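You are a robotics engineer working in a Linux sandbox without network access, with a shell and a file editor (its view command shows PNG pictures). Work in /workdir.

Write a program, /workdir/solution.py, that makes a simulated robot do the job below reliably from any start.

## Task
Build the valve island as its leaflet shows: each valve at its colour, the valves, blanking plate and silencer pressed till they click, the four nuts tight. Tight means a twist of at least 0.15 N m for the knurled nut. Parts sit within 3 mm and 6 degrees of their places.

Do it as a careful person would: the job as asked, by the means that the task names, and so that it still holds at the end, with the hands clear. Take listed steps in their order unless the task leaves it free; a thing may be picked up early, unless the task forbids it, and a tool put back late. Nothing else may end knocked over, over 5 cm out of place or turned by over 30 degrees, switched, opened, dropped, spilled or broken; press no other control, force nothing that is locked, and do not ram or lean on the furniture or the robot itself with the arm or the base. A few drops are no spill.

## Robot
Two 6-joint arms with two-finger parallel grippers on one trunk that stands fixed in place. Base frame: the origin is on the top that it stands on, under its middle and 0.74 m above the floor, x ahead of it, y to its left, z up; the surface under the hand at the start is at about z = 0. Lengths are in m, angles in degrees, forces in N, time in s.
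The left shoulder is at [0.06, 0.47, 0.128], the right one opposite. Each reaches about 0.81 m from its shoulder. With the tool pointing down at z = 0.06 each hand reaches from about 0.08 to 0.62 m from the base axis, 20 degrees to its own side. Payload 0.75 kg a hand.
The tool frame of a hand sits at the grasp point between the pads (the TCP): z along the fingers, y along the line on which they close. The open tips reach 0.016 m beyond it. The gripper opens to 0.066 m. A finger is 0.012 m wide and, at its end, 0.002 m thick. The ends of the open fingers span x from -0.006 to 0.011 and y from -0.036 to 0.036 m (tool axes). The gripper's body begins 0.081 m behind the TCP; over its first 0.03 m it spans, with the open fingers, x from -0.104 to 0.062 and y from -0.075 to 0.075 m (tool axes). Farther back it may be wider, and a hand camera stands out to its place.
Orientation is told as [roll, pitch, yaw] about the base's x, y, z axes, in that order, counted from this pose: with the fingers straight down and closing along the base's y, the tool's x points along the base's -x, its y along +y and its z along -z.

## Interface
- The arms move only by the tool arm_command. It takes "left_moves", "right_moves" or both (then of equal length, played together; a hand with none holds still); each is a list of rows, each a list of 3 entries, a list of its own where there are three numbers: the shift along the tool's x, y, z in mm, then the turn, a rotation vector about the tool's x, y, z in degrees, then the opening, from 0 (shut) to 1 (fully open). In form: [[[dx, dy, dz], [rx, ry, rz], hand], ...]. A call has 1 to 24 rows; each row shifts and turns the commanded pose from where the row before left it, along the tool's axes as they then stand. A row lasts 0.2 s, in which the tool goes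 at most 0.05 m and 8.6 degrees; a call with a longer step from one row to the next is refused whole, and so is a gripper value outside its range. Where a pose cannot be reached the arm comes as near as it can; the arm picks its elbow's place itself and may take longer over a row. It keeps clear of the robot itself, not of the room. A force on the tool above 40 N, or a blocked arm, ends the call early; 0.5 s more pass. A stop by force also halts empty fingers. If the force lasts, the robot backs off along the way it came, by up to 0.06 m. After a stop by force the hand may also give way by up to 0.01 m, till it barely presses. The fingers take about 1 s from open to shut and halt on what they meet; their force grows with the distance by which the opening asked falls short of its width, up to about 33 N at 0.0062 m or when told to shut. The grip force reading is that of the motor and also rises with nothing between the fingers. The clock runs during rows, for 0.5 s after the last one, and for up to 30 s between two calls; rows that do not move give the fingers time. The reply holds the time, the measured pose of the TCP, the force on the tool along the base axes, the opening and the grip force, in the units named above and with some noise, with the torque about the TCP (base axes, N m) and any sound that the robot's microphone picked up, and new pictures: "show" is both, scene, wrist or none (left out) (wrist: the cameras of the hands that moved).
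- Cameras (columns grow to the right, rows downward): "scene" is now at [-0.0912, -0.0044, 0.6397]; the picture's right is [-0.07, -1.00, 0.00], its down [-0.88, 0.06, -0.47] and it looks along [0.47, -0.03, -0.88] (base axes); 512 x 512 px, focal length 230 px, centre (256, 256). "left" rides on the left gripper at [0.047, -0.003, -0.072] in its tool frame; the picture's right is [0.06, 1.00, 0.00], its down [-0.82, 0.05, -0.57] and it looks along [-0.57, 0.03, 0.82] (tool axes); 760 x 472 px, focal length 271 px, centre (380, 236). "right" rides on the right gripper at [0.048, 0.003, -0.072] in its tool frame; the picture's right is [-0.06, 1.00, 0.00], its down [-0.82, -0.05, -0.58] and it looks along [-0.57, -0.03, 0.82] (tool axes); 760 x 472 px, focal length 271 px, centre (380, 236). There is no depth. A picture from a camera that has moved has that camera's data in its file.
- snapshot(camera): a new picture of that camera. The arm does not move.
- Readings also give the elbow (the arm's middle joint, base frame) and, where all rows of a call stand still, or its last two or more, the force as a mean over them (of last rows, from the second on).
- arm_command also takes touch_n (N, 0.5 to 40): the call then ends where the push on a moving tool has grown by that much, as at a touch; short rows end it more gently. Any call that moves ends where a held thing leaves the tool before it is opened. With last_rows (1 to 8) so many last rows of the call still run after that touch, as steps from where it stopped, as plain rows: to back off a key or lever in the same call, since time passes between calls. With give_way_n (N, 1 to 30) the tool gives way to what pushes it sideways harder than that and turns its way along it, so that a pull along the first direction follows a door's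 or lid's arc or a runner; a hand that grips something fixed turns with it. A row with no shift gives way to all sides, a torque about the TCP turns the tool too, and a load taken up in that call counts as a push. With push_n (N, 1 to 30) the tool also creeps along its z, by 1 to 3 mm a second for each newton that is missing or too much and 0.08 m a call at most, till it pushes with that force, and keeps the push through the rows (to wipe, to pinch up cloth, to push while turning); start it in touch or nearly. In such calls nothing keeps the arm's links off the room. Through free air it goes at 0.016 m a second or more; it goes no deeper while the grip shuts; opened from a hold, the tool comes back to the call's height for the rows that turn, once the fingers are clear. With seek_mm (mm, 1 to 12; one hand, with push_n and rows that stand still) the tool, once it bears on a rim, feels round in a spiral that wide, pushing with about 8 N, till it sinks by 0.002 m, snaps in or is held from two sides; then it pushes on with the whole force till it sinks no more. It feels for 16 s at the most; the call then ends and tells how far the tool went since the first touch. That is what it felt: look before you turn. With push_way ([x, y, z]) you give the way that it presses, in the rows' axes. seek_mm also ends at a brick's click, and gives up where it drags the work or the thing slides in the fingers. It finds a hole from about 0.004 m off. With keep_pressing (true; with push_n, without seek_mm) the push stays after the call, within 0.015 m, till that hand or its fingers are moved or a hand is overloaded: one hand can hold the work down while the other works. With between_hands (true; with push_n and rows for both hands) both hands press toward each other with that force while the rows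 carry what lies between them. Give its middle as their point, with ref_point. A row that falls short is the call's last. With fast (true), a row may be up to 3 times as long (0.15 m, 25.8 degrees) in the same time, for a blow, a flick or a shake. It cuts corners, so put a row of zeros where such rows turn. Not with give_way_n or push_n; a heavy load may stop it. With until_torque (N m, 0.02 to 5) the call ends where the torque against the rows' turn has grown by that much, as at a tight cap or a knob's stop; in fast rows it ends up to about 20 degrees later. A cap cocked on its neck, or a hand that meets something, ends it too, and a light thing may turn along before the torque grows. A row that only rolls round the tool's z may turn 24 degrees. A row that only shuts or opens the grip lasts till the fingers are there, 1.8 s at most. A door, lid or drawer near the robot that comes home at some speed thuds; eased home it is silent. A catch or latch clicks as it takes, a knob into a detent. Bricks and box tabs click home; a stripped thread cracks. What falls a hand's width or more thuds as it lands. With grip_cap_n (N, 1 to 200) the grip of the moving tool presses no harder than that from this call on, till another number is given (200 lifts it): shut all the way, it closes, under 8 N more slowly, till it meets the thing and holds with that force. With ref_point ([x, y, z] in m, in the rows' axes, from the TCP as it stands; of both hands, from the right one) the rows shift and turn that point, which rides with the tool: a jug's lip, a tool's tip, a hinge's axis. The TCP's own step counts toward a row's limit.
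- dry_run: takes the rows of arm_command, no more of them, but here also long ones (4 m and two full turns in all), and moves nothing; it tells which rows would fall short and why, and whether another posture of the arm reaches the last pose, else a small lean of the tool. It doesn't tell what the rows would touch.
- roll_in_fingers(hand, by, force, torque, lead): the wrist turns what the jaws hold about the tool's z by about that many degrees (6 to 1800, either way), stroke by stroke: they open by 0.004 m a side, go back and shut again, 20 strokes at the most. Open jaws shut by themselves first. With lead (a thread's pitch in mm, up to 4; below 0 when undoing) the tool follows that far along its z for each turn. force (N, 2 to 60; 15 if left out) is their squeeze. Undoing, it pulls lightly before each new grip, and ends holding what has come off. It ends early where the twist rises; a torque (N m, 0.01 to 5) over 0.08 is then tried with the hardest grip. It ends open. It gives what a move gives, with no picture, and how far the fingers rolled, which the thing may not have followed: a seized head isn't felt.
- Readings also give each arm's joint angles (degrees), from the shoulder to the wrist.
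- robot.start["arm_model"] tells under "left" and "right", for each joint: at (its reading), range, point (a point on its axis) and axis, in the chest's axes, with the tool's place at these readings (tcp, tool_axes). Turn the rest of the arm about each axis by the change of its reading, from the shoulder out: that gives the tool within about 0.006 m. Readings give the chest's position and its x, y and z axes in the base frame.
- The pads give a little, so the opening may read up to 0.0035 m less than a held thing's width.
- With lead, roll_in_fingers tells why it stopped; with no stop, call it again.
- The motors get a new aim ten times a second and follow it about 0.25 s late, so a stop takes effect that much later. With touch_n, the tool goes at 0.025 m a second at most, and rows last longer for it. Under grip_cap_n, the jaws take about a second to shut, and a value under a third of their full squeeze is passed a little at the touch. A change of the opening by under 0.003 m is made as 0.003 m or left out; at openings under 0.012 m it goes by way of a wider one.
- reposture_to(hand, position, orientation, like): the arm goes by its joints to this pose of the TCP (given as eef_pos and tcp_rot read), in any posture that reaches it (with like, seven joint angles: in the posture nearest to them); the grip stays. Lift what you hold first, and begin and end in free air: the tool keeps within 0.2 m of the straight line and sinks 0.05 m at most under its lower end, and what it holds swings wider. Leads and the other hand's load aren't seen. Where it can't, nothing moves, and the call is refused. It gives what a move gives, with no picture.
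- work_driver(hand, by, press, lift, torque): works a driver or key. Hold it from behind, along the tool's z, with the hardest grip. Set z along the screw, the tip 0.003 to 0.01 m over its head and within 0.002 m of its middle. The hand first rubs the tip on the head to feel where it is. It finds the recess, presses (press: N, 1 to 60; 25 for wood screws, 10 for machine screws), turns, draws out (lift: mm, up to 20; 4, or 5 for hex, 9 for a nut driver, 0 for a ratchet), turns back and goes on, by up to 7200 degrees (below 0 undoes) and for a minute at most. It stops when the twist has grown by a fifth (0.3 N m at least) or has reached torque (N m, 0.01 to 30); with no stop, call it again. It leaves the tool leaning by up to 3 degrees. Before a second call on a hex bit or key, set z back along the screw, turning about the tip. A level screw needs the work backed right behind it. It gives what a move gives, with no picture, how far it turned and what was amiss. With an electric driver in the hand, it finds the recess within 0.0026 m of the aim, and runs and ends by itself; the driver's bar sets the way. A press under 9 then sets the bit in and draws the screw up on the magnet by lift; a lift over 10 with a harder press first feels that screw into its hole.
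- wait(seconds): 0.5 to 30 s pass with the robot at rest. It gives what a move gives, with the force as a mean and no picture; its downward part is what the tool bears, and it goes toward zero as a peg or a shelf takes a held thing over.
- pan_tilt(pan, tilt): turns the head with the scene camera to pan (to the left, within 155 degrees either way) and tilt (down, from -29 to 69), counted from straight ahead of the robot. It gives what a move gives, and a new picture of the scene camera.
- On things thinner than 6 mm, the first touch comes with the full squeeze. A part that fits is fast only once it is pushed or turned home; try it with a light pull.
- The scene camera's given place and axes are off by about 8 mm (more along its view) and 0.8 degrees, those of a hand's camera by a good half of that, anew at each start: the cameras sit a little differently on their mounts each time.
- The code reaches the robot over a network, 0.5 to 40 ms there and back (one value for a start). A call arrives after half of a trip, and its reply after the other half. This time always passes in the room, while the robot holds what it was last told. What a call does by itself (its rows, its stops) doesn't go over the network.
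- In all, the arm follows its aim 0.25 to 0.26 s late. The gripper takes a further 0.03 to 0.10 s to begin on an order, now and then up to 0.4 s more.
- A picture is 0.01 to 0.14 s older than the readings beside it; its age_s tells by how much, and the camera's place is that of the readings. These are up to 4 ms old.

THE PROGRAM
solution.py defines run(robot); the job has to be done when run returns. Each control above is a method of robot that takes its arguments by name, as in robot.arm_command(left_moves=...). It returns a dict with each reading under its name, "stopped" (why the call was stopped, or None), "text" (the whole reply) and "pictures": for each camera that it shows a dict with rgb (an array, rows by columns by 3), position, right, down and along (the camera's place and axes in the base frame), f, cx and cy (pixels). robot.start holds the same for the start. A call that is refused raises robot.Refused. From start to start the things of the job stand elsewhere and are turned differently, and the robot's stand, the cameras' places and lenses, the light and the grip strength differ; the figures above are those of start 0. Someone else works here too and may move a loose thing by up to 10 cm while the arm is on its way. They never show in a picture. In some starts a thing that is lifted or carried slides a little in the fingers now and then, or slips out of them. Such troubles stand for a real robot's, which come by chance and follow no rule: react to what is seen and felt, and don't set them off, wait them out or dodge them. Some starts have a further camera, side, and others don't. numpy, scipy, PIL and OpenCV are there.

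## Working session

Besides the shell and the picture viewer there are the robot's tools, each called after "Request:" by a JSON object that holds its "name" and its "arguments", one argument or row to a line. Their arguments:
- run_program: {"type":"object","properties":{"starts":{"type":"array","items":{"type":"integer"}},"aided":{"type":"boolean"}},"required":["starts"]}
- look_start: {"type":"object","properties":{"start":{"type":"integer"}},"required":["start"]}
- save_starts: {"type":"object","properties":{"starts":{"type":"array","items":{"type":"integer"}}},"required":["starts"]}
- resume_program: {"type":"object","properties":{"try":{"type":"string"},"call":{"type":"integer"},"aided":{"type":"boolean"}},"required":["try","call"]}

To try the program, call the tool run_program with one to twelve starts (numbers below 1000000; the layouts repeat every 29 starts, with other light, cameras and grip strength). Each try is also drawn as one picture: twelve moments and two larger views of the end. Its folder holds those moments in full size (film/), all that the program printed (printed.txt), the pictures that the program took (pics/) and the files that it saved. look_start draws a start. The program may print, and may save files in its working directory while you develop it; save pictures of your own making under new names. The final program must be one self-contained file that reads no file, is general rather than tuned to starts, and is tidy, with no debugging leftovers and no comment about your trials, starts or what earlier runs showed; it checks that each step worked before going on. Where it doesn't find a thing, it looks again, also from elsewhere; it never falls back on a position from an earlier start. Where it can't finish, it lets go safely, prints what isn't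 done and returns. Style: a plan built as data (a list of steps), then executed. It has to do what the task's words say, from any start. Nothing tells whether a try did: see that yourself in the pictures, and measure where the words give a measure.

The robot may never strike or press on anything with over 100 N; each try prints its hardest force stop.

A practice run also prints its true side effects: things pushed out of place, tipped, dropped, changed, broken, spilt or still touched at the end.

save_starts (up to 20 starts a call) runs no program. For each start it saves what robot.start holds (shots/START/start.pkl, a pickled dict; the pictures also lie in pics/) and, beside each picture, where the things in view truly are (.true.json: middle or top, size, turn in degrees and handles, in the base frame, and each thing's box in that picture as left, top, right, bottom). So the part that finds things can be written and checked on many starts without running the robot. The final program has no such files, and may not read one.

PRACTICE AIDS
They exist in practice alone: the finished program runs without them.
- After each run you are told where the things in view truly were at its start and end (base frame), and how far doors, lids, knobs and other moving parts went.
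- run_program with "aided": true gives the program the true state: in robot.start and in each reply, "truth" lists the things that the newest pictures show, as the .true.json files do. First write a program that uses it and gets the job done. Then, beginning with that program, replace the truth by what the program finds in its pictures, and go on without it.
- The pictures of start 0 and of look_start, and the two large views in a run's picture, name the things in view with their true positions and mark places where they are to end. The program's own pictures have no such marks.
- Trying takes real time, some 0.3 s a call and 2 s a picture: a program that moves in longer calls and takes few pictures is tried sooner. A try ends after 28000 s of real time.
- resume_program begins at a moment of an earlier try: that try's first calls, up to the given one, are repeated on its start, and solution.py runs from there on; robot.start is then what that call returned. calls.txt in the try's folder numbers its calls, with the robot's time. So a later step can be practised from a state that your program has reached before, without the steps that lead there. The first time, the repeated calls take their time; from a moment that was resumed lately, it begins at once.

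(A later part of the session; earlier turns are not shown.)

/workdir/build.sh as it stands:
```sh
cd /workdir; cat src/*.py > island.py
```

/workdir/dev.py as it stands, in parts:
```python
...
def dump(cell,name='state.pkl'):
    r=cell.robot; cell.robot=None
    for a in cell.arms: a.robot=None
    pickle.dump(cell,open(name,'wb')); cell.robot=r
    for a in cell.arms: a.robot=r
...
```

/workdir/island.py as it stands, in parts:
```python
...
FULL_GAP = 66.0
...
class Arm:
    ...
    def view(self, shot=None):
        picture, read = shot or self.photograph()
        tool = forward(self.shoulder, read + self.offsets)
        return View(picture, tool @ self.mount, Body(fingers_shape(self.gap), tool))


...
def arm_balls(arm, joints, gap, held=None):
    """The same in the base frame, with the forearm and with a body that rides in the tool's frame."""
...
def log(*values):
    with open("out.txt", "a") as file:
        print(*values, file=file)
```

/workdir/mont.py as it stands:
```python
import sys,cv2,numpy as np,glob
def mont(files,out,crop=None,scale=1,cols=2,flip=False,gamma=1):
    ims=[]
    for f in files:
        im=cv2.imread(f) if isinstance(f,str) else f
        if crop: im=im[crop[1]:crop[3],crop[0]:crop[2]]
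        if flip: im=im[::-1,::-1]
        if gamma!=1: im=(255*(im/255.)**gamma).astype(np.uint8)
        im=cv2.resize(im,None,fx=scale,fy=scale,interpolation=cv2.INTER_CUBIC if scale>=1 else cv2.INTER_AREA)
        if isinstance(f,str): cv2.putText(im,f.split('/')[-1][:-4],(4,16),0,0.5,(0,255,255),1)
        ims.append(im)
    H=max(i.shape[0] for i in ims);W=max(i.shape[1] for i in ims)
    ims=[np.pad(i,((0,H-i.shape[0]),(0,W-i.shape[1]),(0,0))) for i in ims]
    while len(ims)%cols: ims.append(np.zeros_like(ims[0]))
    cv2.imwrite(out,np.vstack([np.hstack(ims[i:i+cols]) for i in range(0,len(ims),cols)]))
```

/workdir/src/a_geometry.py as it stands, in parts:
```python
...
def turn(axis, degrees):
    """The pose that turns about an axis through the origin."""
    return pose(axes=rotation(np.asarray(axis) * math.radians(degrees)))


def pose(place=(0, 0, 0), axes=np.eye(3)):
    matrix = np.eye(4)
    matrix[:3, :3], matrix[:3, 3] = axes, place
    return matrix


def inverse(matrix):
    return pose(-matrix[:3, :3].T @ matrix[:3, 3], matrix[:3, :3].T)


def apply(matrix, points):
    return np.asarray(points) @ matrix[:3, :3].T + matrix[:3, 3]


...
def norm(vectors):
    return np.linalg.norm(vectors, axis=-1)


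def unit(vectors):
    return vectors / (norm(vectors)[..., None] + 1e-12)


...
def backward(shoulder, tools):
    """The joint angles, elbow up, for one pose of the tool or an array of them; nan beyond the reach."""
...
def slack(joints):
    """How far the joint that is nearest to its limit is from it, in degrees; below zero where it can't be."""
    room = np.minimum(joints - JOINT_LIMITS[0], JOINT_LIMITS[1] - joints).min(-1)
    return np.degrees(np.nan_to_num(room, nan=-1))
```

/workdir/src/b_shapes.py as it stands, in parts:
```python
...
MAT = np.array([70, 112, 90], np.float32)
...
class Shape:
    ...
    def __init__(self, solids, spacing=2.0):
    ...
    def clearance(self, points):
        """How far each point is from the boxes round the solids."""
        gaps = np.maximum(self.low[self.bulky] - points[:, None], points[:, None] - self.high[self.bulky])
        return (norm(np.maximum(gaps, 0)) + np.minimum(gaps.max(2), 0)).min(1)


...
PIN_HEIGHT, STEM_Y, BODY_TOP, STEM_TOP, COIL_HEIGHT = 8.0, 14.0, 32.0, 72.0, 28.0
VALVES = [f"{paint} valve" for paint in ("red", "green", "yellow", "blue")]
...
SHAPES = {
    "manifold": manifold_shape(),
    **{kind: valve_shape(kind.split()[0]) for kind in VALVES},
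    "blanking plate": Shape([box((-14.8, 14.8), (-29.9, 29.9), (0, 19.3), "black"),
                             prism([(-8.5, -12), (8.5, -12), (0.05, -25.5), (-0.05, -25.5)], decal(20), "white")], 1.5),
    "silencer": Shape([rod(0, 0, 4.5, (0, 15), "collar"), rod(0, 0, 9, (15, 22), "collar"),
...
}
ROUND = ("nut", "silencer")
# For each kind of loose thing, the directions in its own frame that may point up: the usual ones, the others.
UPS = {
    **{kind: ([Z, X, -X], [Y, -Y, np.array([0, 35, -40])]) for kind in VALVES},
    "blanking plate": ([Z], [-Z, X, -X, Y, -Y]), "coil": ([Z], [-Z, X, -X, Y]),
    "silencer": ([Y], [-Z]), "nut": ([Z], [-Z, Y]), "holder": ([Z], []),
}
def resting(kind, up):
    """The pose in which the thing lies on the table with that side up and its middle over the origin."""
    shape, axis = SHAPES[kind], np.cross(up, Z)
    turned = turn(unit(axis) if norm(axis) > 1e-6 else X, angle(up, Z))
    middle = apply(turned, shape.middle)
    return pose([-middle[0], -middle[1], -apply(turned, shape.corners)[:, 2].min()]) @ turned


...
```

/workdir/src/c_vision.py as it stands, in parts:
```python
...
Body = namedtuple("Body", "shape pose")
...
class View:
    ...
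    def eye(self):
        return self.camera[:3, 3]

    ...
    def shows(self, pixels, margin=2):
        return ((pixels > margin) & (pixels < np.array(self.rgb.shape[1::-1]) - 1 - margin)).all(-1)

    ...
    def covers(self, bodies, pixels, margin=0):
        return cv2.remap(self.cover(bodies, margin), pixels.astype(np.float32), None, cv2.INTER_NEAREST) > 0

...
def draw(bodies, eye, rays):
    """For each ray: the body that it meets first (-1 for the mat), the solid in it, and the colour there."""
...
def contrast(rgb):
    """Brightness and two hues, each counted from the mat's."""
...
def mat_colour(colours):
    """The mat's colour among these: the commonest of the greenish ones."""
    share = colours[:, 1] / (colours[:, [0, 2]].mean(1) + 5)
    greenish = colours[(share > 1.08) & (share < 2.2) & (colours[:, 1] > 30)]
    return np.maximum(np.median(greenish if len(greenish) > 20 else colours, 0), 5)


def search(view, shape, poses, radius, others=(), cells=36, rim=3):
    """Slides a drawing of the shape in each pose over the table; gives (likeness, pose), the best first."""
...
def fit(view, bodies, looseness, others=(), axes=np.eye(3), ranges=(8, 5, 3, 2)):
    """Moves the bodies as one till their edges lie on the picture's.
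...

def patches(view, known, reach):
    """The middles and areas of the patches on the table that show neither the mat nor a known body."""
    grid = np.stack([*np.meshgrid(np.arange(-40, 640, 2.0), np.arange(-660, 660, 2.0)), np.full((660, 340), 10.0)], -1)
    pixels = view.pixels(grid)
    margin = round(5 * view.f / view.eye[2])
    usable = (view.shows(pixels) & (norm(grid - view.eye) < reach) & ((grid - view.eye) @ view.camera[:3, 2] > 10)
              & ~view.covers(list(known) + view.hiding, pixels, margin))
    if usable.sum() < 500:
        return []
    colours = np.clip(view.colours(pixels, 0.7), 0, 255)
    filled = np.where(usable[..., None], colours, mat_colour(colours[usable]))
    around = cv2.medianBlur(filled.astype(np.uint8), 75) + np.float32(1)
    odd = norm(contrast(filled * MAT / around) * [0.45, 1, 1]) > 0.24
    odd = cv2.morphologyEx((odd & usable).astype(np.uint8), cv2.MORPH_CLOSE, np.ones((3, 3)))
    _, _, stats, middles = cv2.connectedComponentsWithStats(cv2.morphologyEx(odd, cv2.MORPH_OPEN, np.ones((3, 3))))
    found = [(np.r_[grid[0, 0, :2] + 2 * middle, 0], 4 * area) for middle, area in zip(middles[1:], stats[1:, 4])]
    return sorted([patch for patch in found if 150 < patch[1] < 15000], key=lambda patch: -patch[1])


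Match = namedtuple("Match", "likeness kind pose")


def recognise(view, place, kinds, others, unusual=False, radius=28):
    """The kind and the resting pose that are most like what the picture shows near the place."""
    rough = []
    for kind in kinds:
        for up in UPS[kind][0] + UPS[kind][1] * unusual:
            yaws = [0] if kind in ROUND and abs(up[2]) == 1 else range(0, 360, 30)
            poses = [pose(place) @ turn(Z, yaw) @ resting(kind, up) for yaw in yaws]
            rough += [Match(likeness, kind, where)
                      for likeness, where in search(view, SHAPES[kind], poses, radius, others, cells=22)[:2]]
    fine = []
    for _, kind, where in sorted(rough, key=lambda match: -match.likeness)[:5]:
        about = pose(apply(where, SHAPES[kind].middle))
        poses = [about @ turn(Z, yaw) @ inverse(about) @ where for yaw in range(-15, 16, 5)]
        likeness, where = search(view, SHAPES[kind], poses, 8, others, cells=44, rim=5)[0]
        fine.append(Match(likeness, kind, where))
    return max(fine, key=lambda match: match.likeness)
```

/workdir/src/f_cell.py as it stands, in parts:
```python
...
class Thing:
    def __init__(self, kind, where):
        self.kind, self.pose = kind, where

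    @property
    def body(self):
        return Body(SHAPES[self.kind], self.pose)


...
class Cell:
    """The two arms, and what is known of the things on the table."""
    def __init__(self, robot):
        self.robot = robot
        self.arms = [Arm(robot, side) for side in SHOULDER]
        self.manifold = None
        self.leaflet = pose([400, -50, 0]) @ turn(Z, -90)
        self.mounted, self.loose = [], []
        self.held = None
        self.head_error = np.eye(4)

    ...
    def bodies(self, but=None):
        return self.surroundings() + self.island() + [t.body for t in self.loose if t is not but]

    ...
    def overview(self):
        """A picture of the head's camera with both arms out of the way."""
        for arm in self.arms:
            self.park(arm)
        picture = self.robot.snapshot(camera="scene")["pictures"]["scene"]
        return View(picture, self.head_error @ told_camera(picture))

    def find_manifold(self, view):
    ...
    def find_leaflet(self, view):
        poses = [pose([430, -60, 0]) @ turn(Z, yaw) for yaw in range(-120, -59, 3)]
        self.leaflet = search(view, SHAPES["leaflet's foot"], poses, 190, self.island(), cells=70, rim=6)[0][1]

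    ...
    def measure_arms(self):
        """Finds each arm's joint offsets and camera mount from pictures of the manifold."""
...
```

View /workdir/v/a.png

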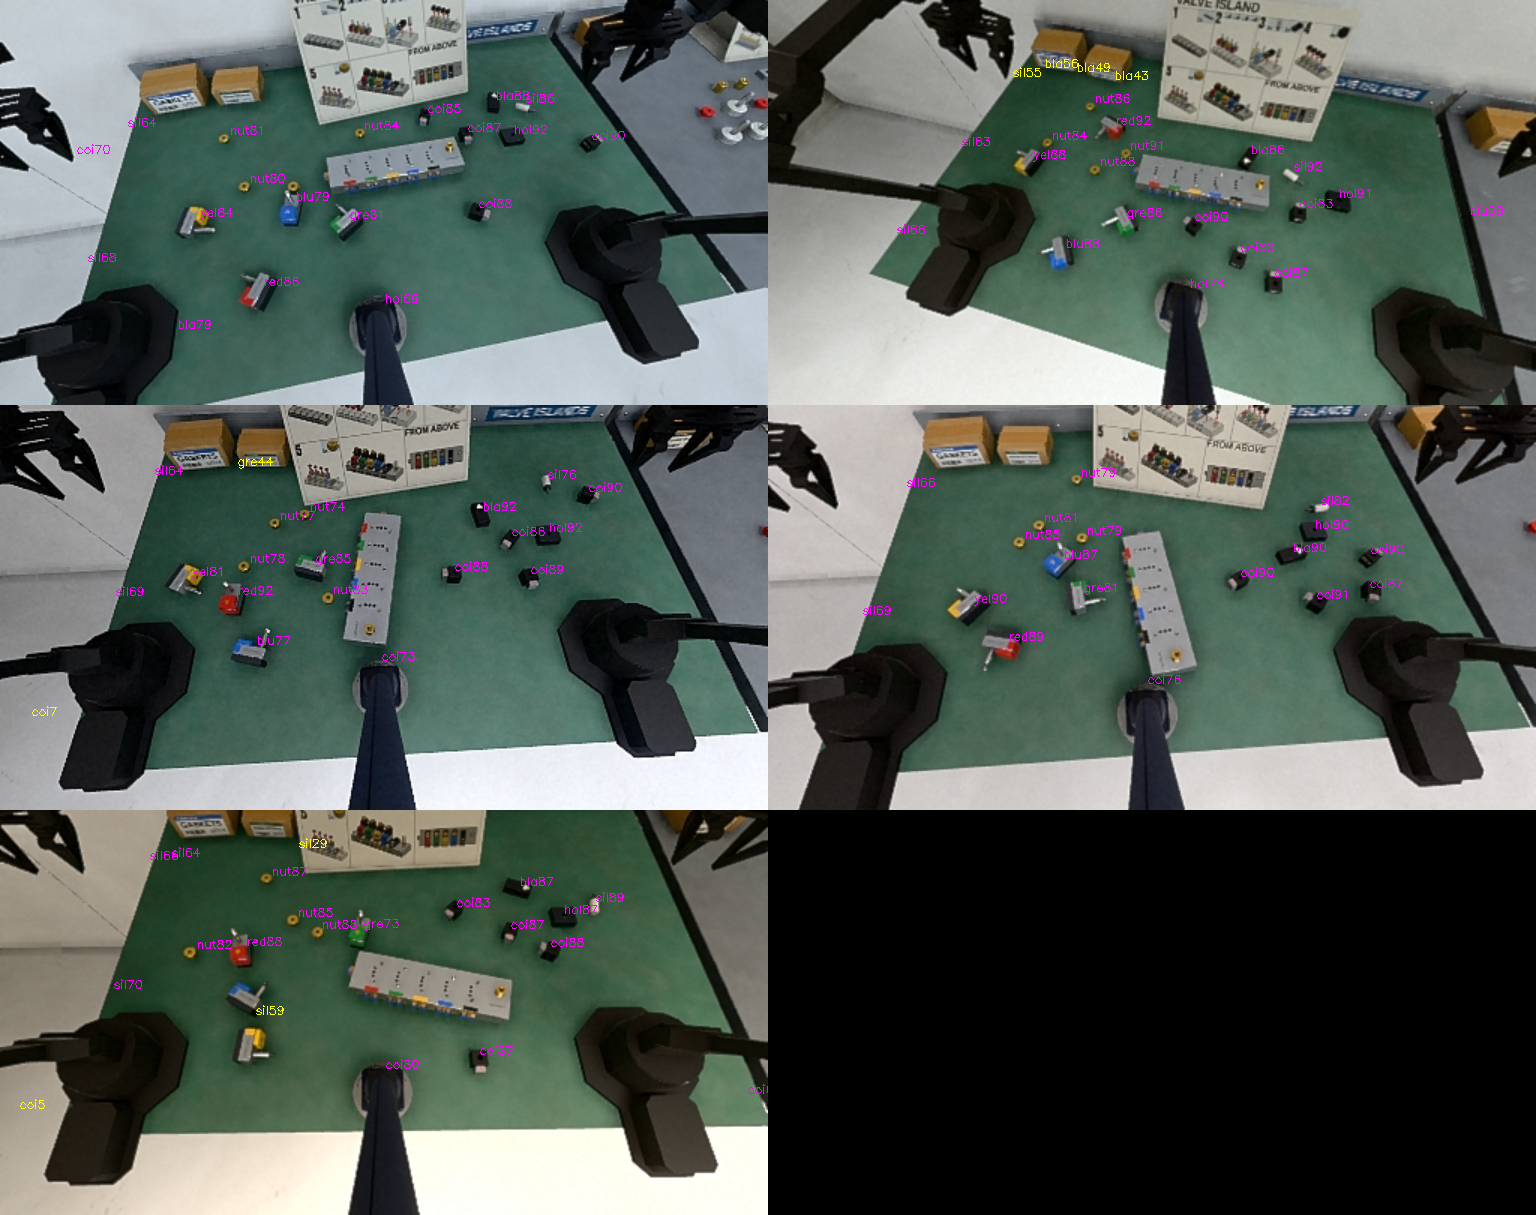

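```bash
cd /workdir && python - <<'E'
s=open('src/c_vision.py').read()
a=s.index("def patches(");b=s.index("Match = ")
s=s[:a]+'''def patches(view, known, reach):
    """Places on the mat, within reach of the camera, where it shows something other than the known bodies."""
    grid = np.stack([*np.meshgrid(np.arange(-40, 640, 2.0), np.arange(-660, 660, 2.0)), np.full((660, 340), 10.0)], -1)
    pixels = view.pixels(grid)
    usable = (view.shows(pixels) & (norm(grid - view.eye) < reach) & ((grid - view.eye) @ view.camera[:3, 2] > 10)
              & ~view.covers(list(known) + view.hiding, pixels, round(8 * view.f / view.eye[2])))
    for foot, radius in FEET:
        usable &= norm(grid[..., :2] - foot) > radius
    if usable.sum() < 500:
        return []
    colours = np.clip(view.colours(pixels, 0.7), 0, 255)
    mat = mat_colour(colours[usable])
    green = opened(usable & (norm(contrast(colours * MAT / mat)[..., 1:]) < 0.17), 9)
    if not green.any():
        return []
    usable &= cv2.fillConvexPoly(np.zeros_like(green), cv2.convexHull(cv2.findNonZero(green)), 1) > 0
    filled = np.where(usable[..., None], colours, mat)
    around = cv2.medianBlur(filled.astype(np.uint8), 75) + np.float32(1)
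    odd = usable & (norm(contrast(filled * MAT / around) * [0.45, 1, 1]) > 0.24)
    odd = opened(cv2.morphologyEx(odd.astype(np.uint8), cv2.MORPH_CLOSE, np.ones((5, 5))), 5)
    count, labels, stats, _ = cv2.connectedComponentsWithStats(odd)
    depth = cv2.distanceTransform(odd, cv2.DIST_L2, 3)
    return [grid.reshape(-1, 3)[(depth * (labels == label)).argmax()] * [1, 1, 0]
            for label in sorted(range(1, count), key=lambda label: -stats[label, 4]) if stats[label, 4] > 50]


def opened(mask, width):
    """The mask without what is narrower than that."""
    return cv2.morphologyEx(mask.astype(np.uint8), cv2.MORPH_OPEN, np.ones((width, width)))


def visibility(view, body, others):
    """The share of the body that the picture shows."""
    corners = body.shape.corners
    points = apply(body.pose, corners + 0.1 * (np.repeat(body.shape.hulls.mean(1), 16, 0) - corners))
    first = draw([body, *others, *view.hiding], view.eye, points - view.eye)[0]
    return np.mean(view.shows(view.pixels(points)) & ((points - view.eye) @ view.camera[:3, 2] > 10) & (first == 0))


'''+s[b:].replace("radius=28","radius=32")
open('src/c_vision.py','w').write(s)
s=open('src/b_shapes.py').read()
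s=s.replace('ROUND = ("nut"','FEET = [((-15, 0), 75), ((60, 470), 130), ((60, -470), 130)]  # where the robot stands on the mat\nROUND = ("nut"')
open('src/b_shapes.py','w').write(s)

s=open('src/f_cell.py').read()
s=s.replace('''    def __init__(self, kind, where):
        self.kind, self.pose = kind, where
''','''    def __init__(self, kind, where, likeness=1.0, seen_close=False):
        self.kind, self.pose, self.likeness, self.seen_close = kind, where, likeness, seen_close

    @property
    def middle(self):
        return apply(self.pose, SHAPES[self.kind].middle)
''')
s=s.rstrip('\n')+'''

    def correct_head(self, view):
        """Corrects the pose of the head's camera by the manifold, whose place the arms have measured."""
        shape = SHAPES["manifold"]
        rough = search(view, shape, [self.manifold @ turn(Z, yaw) for yaw in (-2, 0, 2)], 40, cells=100)[0][1]
        seen = fit(view, [Body(shape, rough)], [8, 8, 8, 0.1, 0.1, 3], ranges=(3, 2, 2))
        if seen.quality > 0.6:
            shift = self.manifold @ inverse(seen.pose)
            self.head_error, view.camera = shift @ self.head_error, shift @ view.camera

    def survey(self, view):
        """Takes stock of the loose things anew from a picture of the head's camera."""
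        self.loose = []
        self.discover(view, 1100, close=False)

    def discover(self, view, reach, close):
        """Adds the things that the picture shows and that aren't known yet."""
        tried = []
        for _ in range(3):
            places = [p for p in patches(view, self.bodies(), reach) if all(norm(p - t) > 15 for t in tried)]
            for place in places:
                tried.append(place)
                if clearance(np.array([[*place[:2], 10, 0]]), [t.body for t in self.loose]) > 2:
                    self.identify(view, place, close)
            if not places:
                break

    def identify(self, view, place, close):
        others = self.bodies()
        match = recognise(view, place, UPS, others)
        if match.likeness < 0.75 and self.mishaps:
            match = recognise(view, place, UPS, others, unusual=True)
        thing = Thing(match.kind, match.pose, match.likeness)
        seen = visibility(view, thing.body, others)
        quality = self.sharpen(view, thing) if close and seen > 0.75 else 0
        log("   identify", place.round(), match.kind, round(match.likeness, 2), round(seen, 2), round(quality, 2))
        if match.likeness > 0.6 and seen > 0.6:
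            self.loose.append(thing)

    def sharpen(self, view, thing):
        """Fits a loose thing's edges to a picture from close by; gives the share of them that fit."""
        seen = fit(view, [thing.body], [3, 3, 0.7, 0.7, 0.7, 6], self.bodies(but=thing), ranges=(8, 6, 4, 3, 2))
        if seen.quality > 0.45:
            thing.pose, thing.seen_close = seen.pose, True
        return seen.quality

    def still_there(self, view, thing):
        about = pose(thing.middle)
        poses = [about @ turn(Z, yaw) @ inverse(about) @ thing.pose for yaw in (0, -7, 7)]
        likeness, where = search(view, thing.body.shape, poses, 14, self.bodies(but=thing), cells=44, rim=5)[0]
        if likeness < max(0.6, thing.likeness - 0.15):
            return False
        thing.pose = where
        return self.sharpen(view, thing) > 0.45

    def notice(self, view, point, radius=110):
        """Brings up to date what is known of the loose things round a point, from a hand's picture."""
        for thing in sorted(self.loose, key=lambda t: norm(t.middle - point)):
            if norm(thing.middle - point) < radius and visibility(view, thing.body, self.bodies(but=thing)) > 0.85:
                if not (thing.seen_close and self.still_there(view, thing)):
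                    self.loose.remove(thing)
        self.discover(view, norm(point - view.eye) + radius, close=True)


'''
s=s.replace("self.held = None\n","self.held, self.mishaps = None, 0\n")
open('src/f_cell.py','w').write(s)
E
cat > src/g_grips.py <<'E'
# ---------------------------------------------------------------- choosing grips

PAD = np.array([2.2, 0, 11.5])  # the middle of the fingertips in the tool's frame
# For each kind: where the fingertips may hold it, the direction in which they close, its width there,
# and what that hold costs beside the best.
HOLDS = {
    **{kind: [((0, 0, 22), X, 30, 0), ((0, STEM_Y, 48), Y, 9, 3), ((0, 0, 20), Y, 60, 6)] for kind in VALVES},
    "blanking plate": [((0, 0, 11), X, 30, 0), ((0, 0, 10), Z, 20, 3), ((0, 0, 10), Y, 60, 6)],
    "coil": [((0, 0, 16), X, 28, 0), ((0, 6, 15), Y, 40, 3), ((0, -8, 14), Z, 28, 4)],
    "silencer": [((0, 0, 36), X, 18, 0)],
    "nut": [((0, 0, 9.5), X, 23, 0)],
}
Grip = namedtuple("Grip", "pose width cost")  # the pose is the tool's, in the thing's frame
Way = namedtuple("Way", "cost arm grip start end")  # start and end are poses of the thing


@functools.cache
def grips(kind):
    result = []
    for point, closing, width, cost in HOLDS[kind]:
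        first = np.roll(closing, 1)
        for y, degrees in itertools.product((closing, -closing), range(0, 360, 15)):
            z = apply(turn(closing, degrees), first)
            axes = np.array([np.cross(y, z), y, z]).T
            result.append(Grip(pose(point - axes @ PAD, axes), width, cost))
    return result


def equivalents(kind, where):
    """The poses that can't be told from this one."""
    if kind not in ROUND:
        return [where]
    if abs(where[2, 2]) > 0.9:
        return [where @ turn(Z, yaw) for yaw in range(0, 360, 20)]
    x = unit(np.cross(Z, where[:3, 2]))
    return [pose(where[:3, 3], np.array([x, np.cross(where[:3, 2], x), where[:3, 2]]).T)]


def strain(arm, tools, lift=25.0):
    """What it costs the arm to take each of these poses and one a little higher: inf where it can't."""
    lean = np.degrees(np.arccos(np.clip(-tools[..., 2, 2], -1, 1)))
    room = np.minimum(slack(backward(arm.shoulder, tools)), slack(backward(arm.shoulder, pose(Z * lift) @ tools)))
    usable = (room > 0) & (lean < 68) & (np.abs(tools[..., 2, 1]) < 0.25)
    return np.where(usable, (lean / 25) ** 2 + lean / 15 + np.maximum(12 - room, 0) / 4, np.inf)


def room_for(arm, tool, opening, bodies):
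    """How near the hand comes to anything at this pose and on its last stretch to it."""
    joints = [backward(arm.shoulder, tool @ pose(-Z * back)) for back in (0, 15, 35)]
    balls = [arm_balls(arm, q, opening) for q in joints if not np.isnan(q).any()]
    return clearance(np.vstack(balls), bodies, table=1.0) if balls else -1


def best_opening(arm, tool, width, bodies):
    """The widest opening up to 12 mm a side that keeps clear of the bodies, or None."""
    for spare, needed in ((24, 4), (16, 3), (10, 2), (6, 1.5)):
        opening = min(width + spare, FULL_GAP)
        if room_for(arm, tool, opening, bodies) > needed:
            return opening
    return None


def ways_to_hold(arms, kind, poses, bodies, allowed=lambda grip: True):
    """For each arm and grip that work at one of these poses of a thing: the cost and the cheapest such pose."""
    ways, options = {}, grips(kind)
    tools = np.array(poses)[:, None] @ np.array([grip.pose for grip in options])
    for arm in arms:
        costs = strain(arm, tools)
        for number, grip in enumerate(options):
            for index in np.argsort(costs[:, number])[:8] if allowed(grip) else ():
                if np.isinf(costs[index, number]):
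                    break
                opening = best_opening(arm, tools[index, number], grip.width, bodies)
                if opening:
                    tight = (min(grip.width + 24, FULL_GAP) - opening) / 12
                    ways[arm, number] = costs[index, number] + grip.cost + tight, poses[index]
                    break
    return ways


def free_spots(kind, bodies):
    """Places in front of the robot where the thing can be put down with room round it."""
    spots = np.array([(x, y, 10.0) for x in range(70, 460, 25) for y in range(-350, 351, 25)])
    distance = np.min([shape.clearance(apply(inverse(where), spots)) for shape, where in bodies], 0)
    need = norm(SHAPES[kind].size[:2]) / 2 + 12
    return spots[distance > need] * [1, 1, 0], np.maximum(need + 30 - distance[distance > need], 0) / 15


def stopover(kind, starts, ends, ups, toward, bodies):
    """The cheapest way to put the thing down with one of these sides up, where one of the ends can take it."""
    options = grips(kind)
    spots, cramped = free_spots(kind, bodies)
    rests = np.array([turn(Z, yaw) @ resting(kind, up) for up in ups for yaw in range(0, 360, 20)])
    poses = np.array([pose(spot) for spot in spots])[:, None] @ rests
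    begin = next(iter(starts.values()))[1][:3, 3]
    detour = (norm(spots - begin) + 0.7 * norm(spots - toward)) / 150 + cramped

    def cheapest(ways, variants):
        keys = sorted(ways, key=lambda key: ways[key][0])
        keys = [(arm, number, variant) for arm, number in keys for variant in variants
                if -(rests @ variant @ options[number].pose)[:, 2, 2].min() > 0.35][:24]
        costs = [strain(arm, poses @ (variant @ options[number].pose)) + ways[arm, number][0]
                 for arm, number, variant in keys]
        return keys, np.array(costs).reshape(len(keys), *poses.shape[:2])

    def first_clear(keys, costs, where):
        for index in np.argsort(costs)[:6]:
            arm, number, variant = keys[index]
            if np.isfinite(costs[index]) and room_for(arm, where @ variant @ options[number].pose,
                                                      min(options[number].width + 16, FULL_GAP), bodies) > 3:
                return index
        return None

    put_keys, put = cheapest(starts, [np.eye(4)])
    take_keys, take = cheapest(ends, [np.eye(4)])
    if not put_keys or (ends and not take_keys):
        return None
    total = put.min(0) + (take.min(0) if ends else 0) + detour[:, None]
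    for flat in np.argsort(total, None)[:600]:
        i, j = np.unravel_index(flat, total.shape)
        if np.isinf(total[i, j]):
            break
        index = first_clear(put_keys, put[:, i, j], poses[i, j])
        if index is not None and (not ends or first_clear(take_keys, take[:, i, j], poses[i, j]) is not None):
            arm, number, _ = put_keys[index]
            return Way(total[i, j], arm, options[number], starts[arm, number][1], poses[i, j])
    return None


E
sh build.sh
cat > solution.py <<'E'
import sys; sys.path.insert(0,'/workdir')
from dev import *
def run(robot):
    t=time.process_time()
    c=Cell(robot); v=c.overview(); c.find_manifold(v); c.find_leaflet(v)
    c.measure_arms(); v=c.overview(); c.correct_head(v); c.find_leaflet(v); c.survey(v); log('cpu',time.process_time()-t)
    dump(c)
E
```

```text
(no output)
```

Request:
{"name": "run_program", "arguments": {
  "starts": [23],
  "aided": true
}}

```text
start 23: the program ran to its end; ended at 117 s after 51 calls; force stops 0; side effects: none; picture: runs/010_start23/film.png
truly, at the start (base frame, m): valve manifold middle [0.204, -0.091, 0.025], turned -103.0 degrees; solenoid coil middle [0.393, -0.16, 0.014], turned 45.0 degrees; solenoid coil middle [0.29, -0.352, 0.014], turned -27.0 degrees; solenoid coil middle [0.333, -0.277, 0.014], turned 70.0 degrees; solenoid coil middle [0.054, -0.176, 0.014], turned 89.0 degrees; red valve middle [0.295, 0.29, 0.036], turned -83.0 degrees; knurled nut middle [0.344, 0.137, 0.007], turned -50.0 degrees; green valve middle [0.338, 0.044, 0.036], turned -105.0 degrees; knurled nut middle [0.377, 0.194, 0.007], turned 81.0 degrees; yellow valve middle [0.087, 0.231, 0.015], turned 129.0 degrees; knurled nut middle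 [0.497, 0.267, 0.007], turned 114.0 degrees; blue valve middle [0.197, 0.258, 0.015], turned -166.0 degrees; knurled nut middle [0.296, 0.403, 0.007], turned 147.0 degrees; silencer middle [0.417, -0.486, 0.009], turned 167.0 degrees; blanking plate middle [0.462, -0.318, 0.01], turned -22.0 degrees; valve island leaflet middle [0.627, -0.026, 0.133], turned -87.0 degrees
truly, at the end (base frame, m): valve manifold middle [0.204, -0.091, 0.025], turned -103.0 degrees; solenoid coil middle [0.393, -0.16, 0.014], turned 45.0 degrees; solenoid coil middle [0.29, -0.352, 0.014], turned -27.0 degrees; solenoid coil middle [0.333, -0.277, 0.014], turned 70.0 degrees; solenoid coil middle [0.054, -0.176, 0.014], turned 89.0 degrees; red valve middle [0.295, 0.29, 0.036], turned -83.0 degrees; knurled nut middle [0.344, 0.137, 0.007], turned -50.0 degrees; green valve middle [0.338, 0.044, 0.036], turned -105.0 degrees; knurled nut middle [0.377, 0.194, 0.007], turned 81.0 degrees; yellow valve middle [0.087, 0.231, 0.015], turned 129.0 degrees; knurled nut middle [0.497, 0.267, 0.007], turned 114.0 degrees; blue valve middle [0.197, 0.258, 0.015], turned -166.0 degrees; knurled nut middle [0.296, 0.403, 0.007], turned 147.0 degrees; silencer middle [0.417, -0.486, 0.009], turned 167.0 degrees; blanking plate middle [0.462, -0.318, 0.01], turned -22.0 degrees; silencer holder middle [0.38, -0.405, 0.009], turned -90.0 degrees
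```

```bash
cd /workdir && grep -v gauge runs/010_start23/out.txt; tail -2 runs/010_start23/calls.txt
```

```text
misses [2.6 1.6 1.6 2.1 1.9 1.4 1.8 1.5 2.2 1.7 1.8 2.8 2.2 7.7 2.4 2.1 1.6 1.7 1.7 3.1] [(array([ 0.3 ,  0.38,  0.46, -0.15, -1.33, -0.2 ]), array([ 51.1,  -5.4, -73.2])), (array([-1.94, -0.3 , -0.1 ,  6.73, -0.99,  0.02]), array([ 50. ,   0.6, -72.7]))]
   identify [ 92. 246.   0.] yellow valve 0.8 1.0 0
   identify [298. 298.   0.] red valve 0.89 1.0 0
   identify [340.  54.   0.] green valve 0.74 1.0 0
   identify [ 382. -398.    0.] holder 0.88 1.0 0
   identify [ 466. -314.    0.] blanking plate 0.86 1.0 0
   identify [ 296. -350.    0.] coil 0.87 1.0 0
   identify [ 406. -160.    0.] coil 0.85 1.0 0
   identify [ 342. -270.    0.] coil 0.86 1.0 0
   identify [  62. -172.    0.] coil 0.87 1.0 0
   identify [ 424. -480.    0.] silencer 0.89 1.0 0
   identify [502. 274.   0.] nut 0.87 1.0 0
   identify [298. 408.   0.] nut 0.82 1.0 0
   identify [ 24. -90.   0.] blanking plate 0.44 0.75 0
   identify [378. 198.   0.] nut 0.85 1.0 0
   identify [346. 142.   0.] nut 0.88 1.0 0
   identify [  72. -316.    0.] coil 0.36 1.0 0
   identify [596. 222.   0.] silencer 0.31 1.0 0
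   identify [-6. 90.  0.] blanking plate 0.54 1.0 0
   identify [240. 534.   0.] silencer 0.65 0.94 0
   identify [192. 266.   0.] blue valve 0.82 1.0 0
   identify [  24. -122.    0.] coil 0.21 0.94 0
   identify [  38. -214.    0.] green valve 0.2 0.98 0
   identify [560. 530.   0.] silencer 0.66 1.0 0
   identify [198. 484.   0.] silencer 0.35 1.0 0
cpu 32.052405106
50 116.8 s arm_command
51 116.8 s snapshot
```

```bash
cd /workdir && ls && wc -l src/*.py dev.py
```

```text
__pycache__
base.py
build.sh
closeviews.pkl
dev.py
island.py
kin.py
mont.py
pics
plot.py
refine.py
runs
shots
sight.pkl
solution.py
src
start0
t1.py
t10.py
t11.py
t12.py
t13.py
t14.py
t15.py
t16.py
t17.py
t18.py
t19.py
t2.py
t20.py
t21.py
t22.py
t23.py
t24.py
t25.py
t26.py
t3.py
t4.py
t5.py
t6.py
t7.py
t8.py
t9.py
v
  126 src/a_geometry.py
  205 src/b_shapes.py
  266 src/c_vision.py
  155 src/d_arm.py
   82 src/e_room.py
  208 src/f_cell.py
  129 src/g_grips.py
    3 src/z_log.py
   31 dev.py
 1205 total
```

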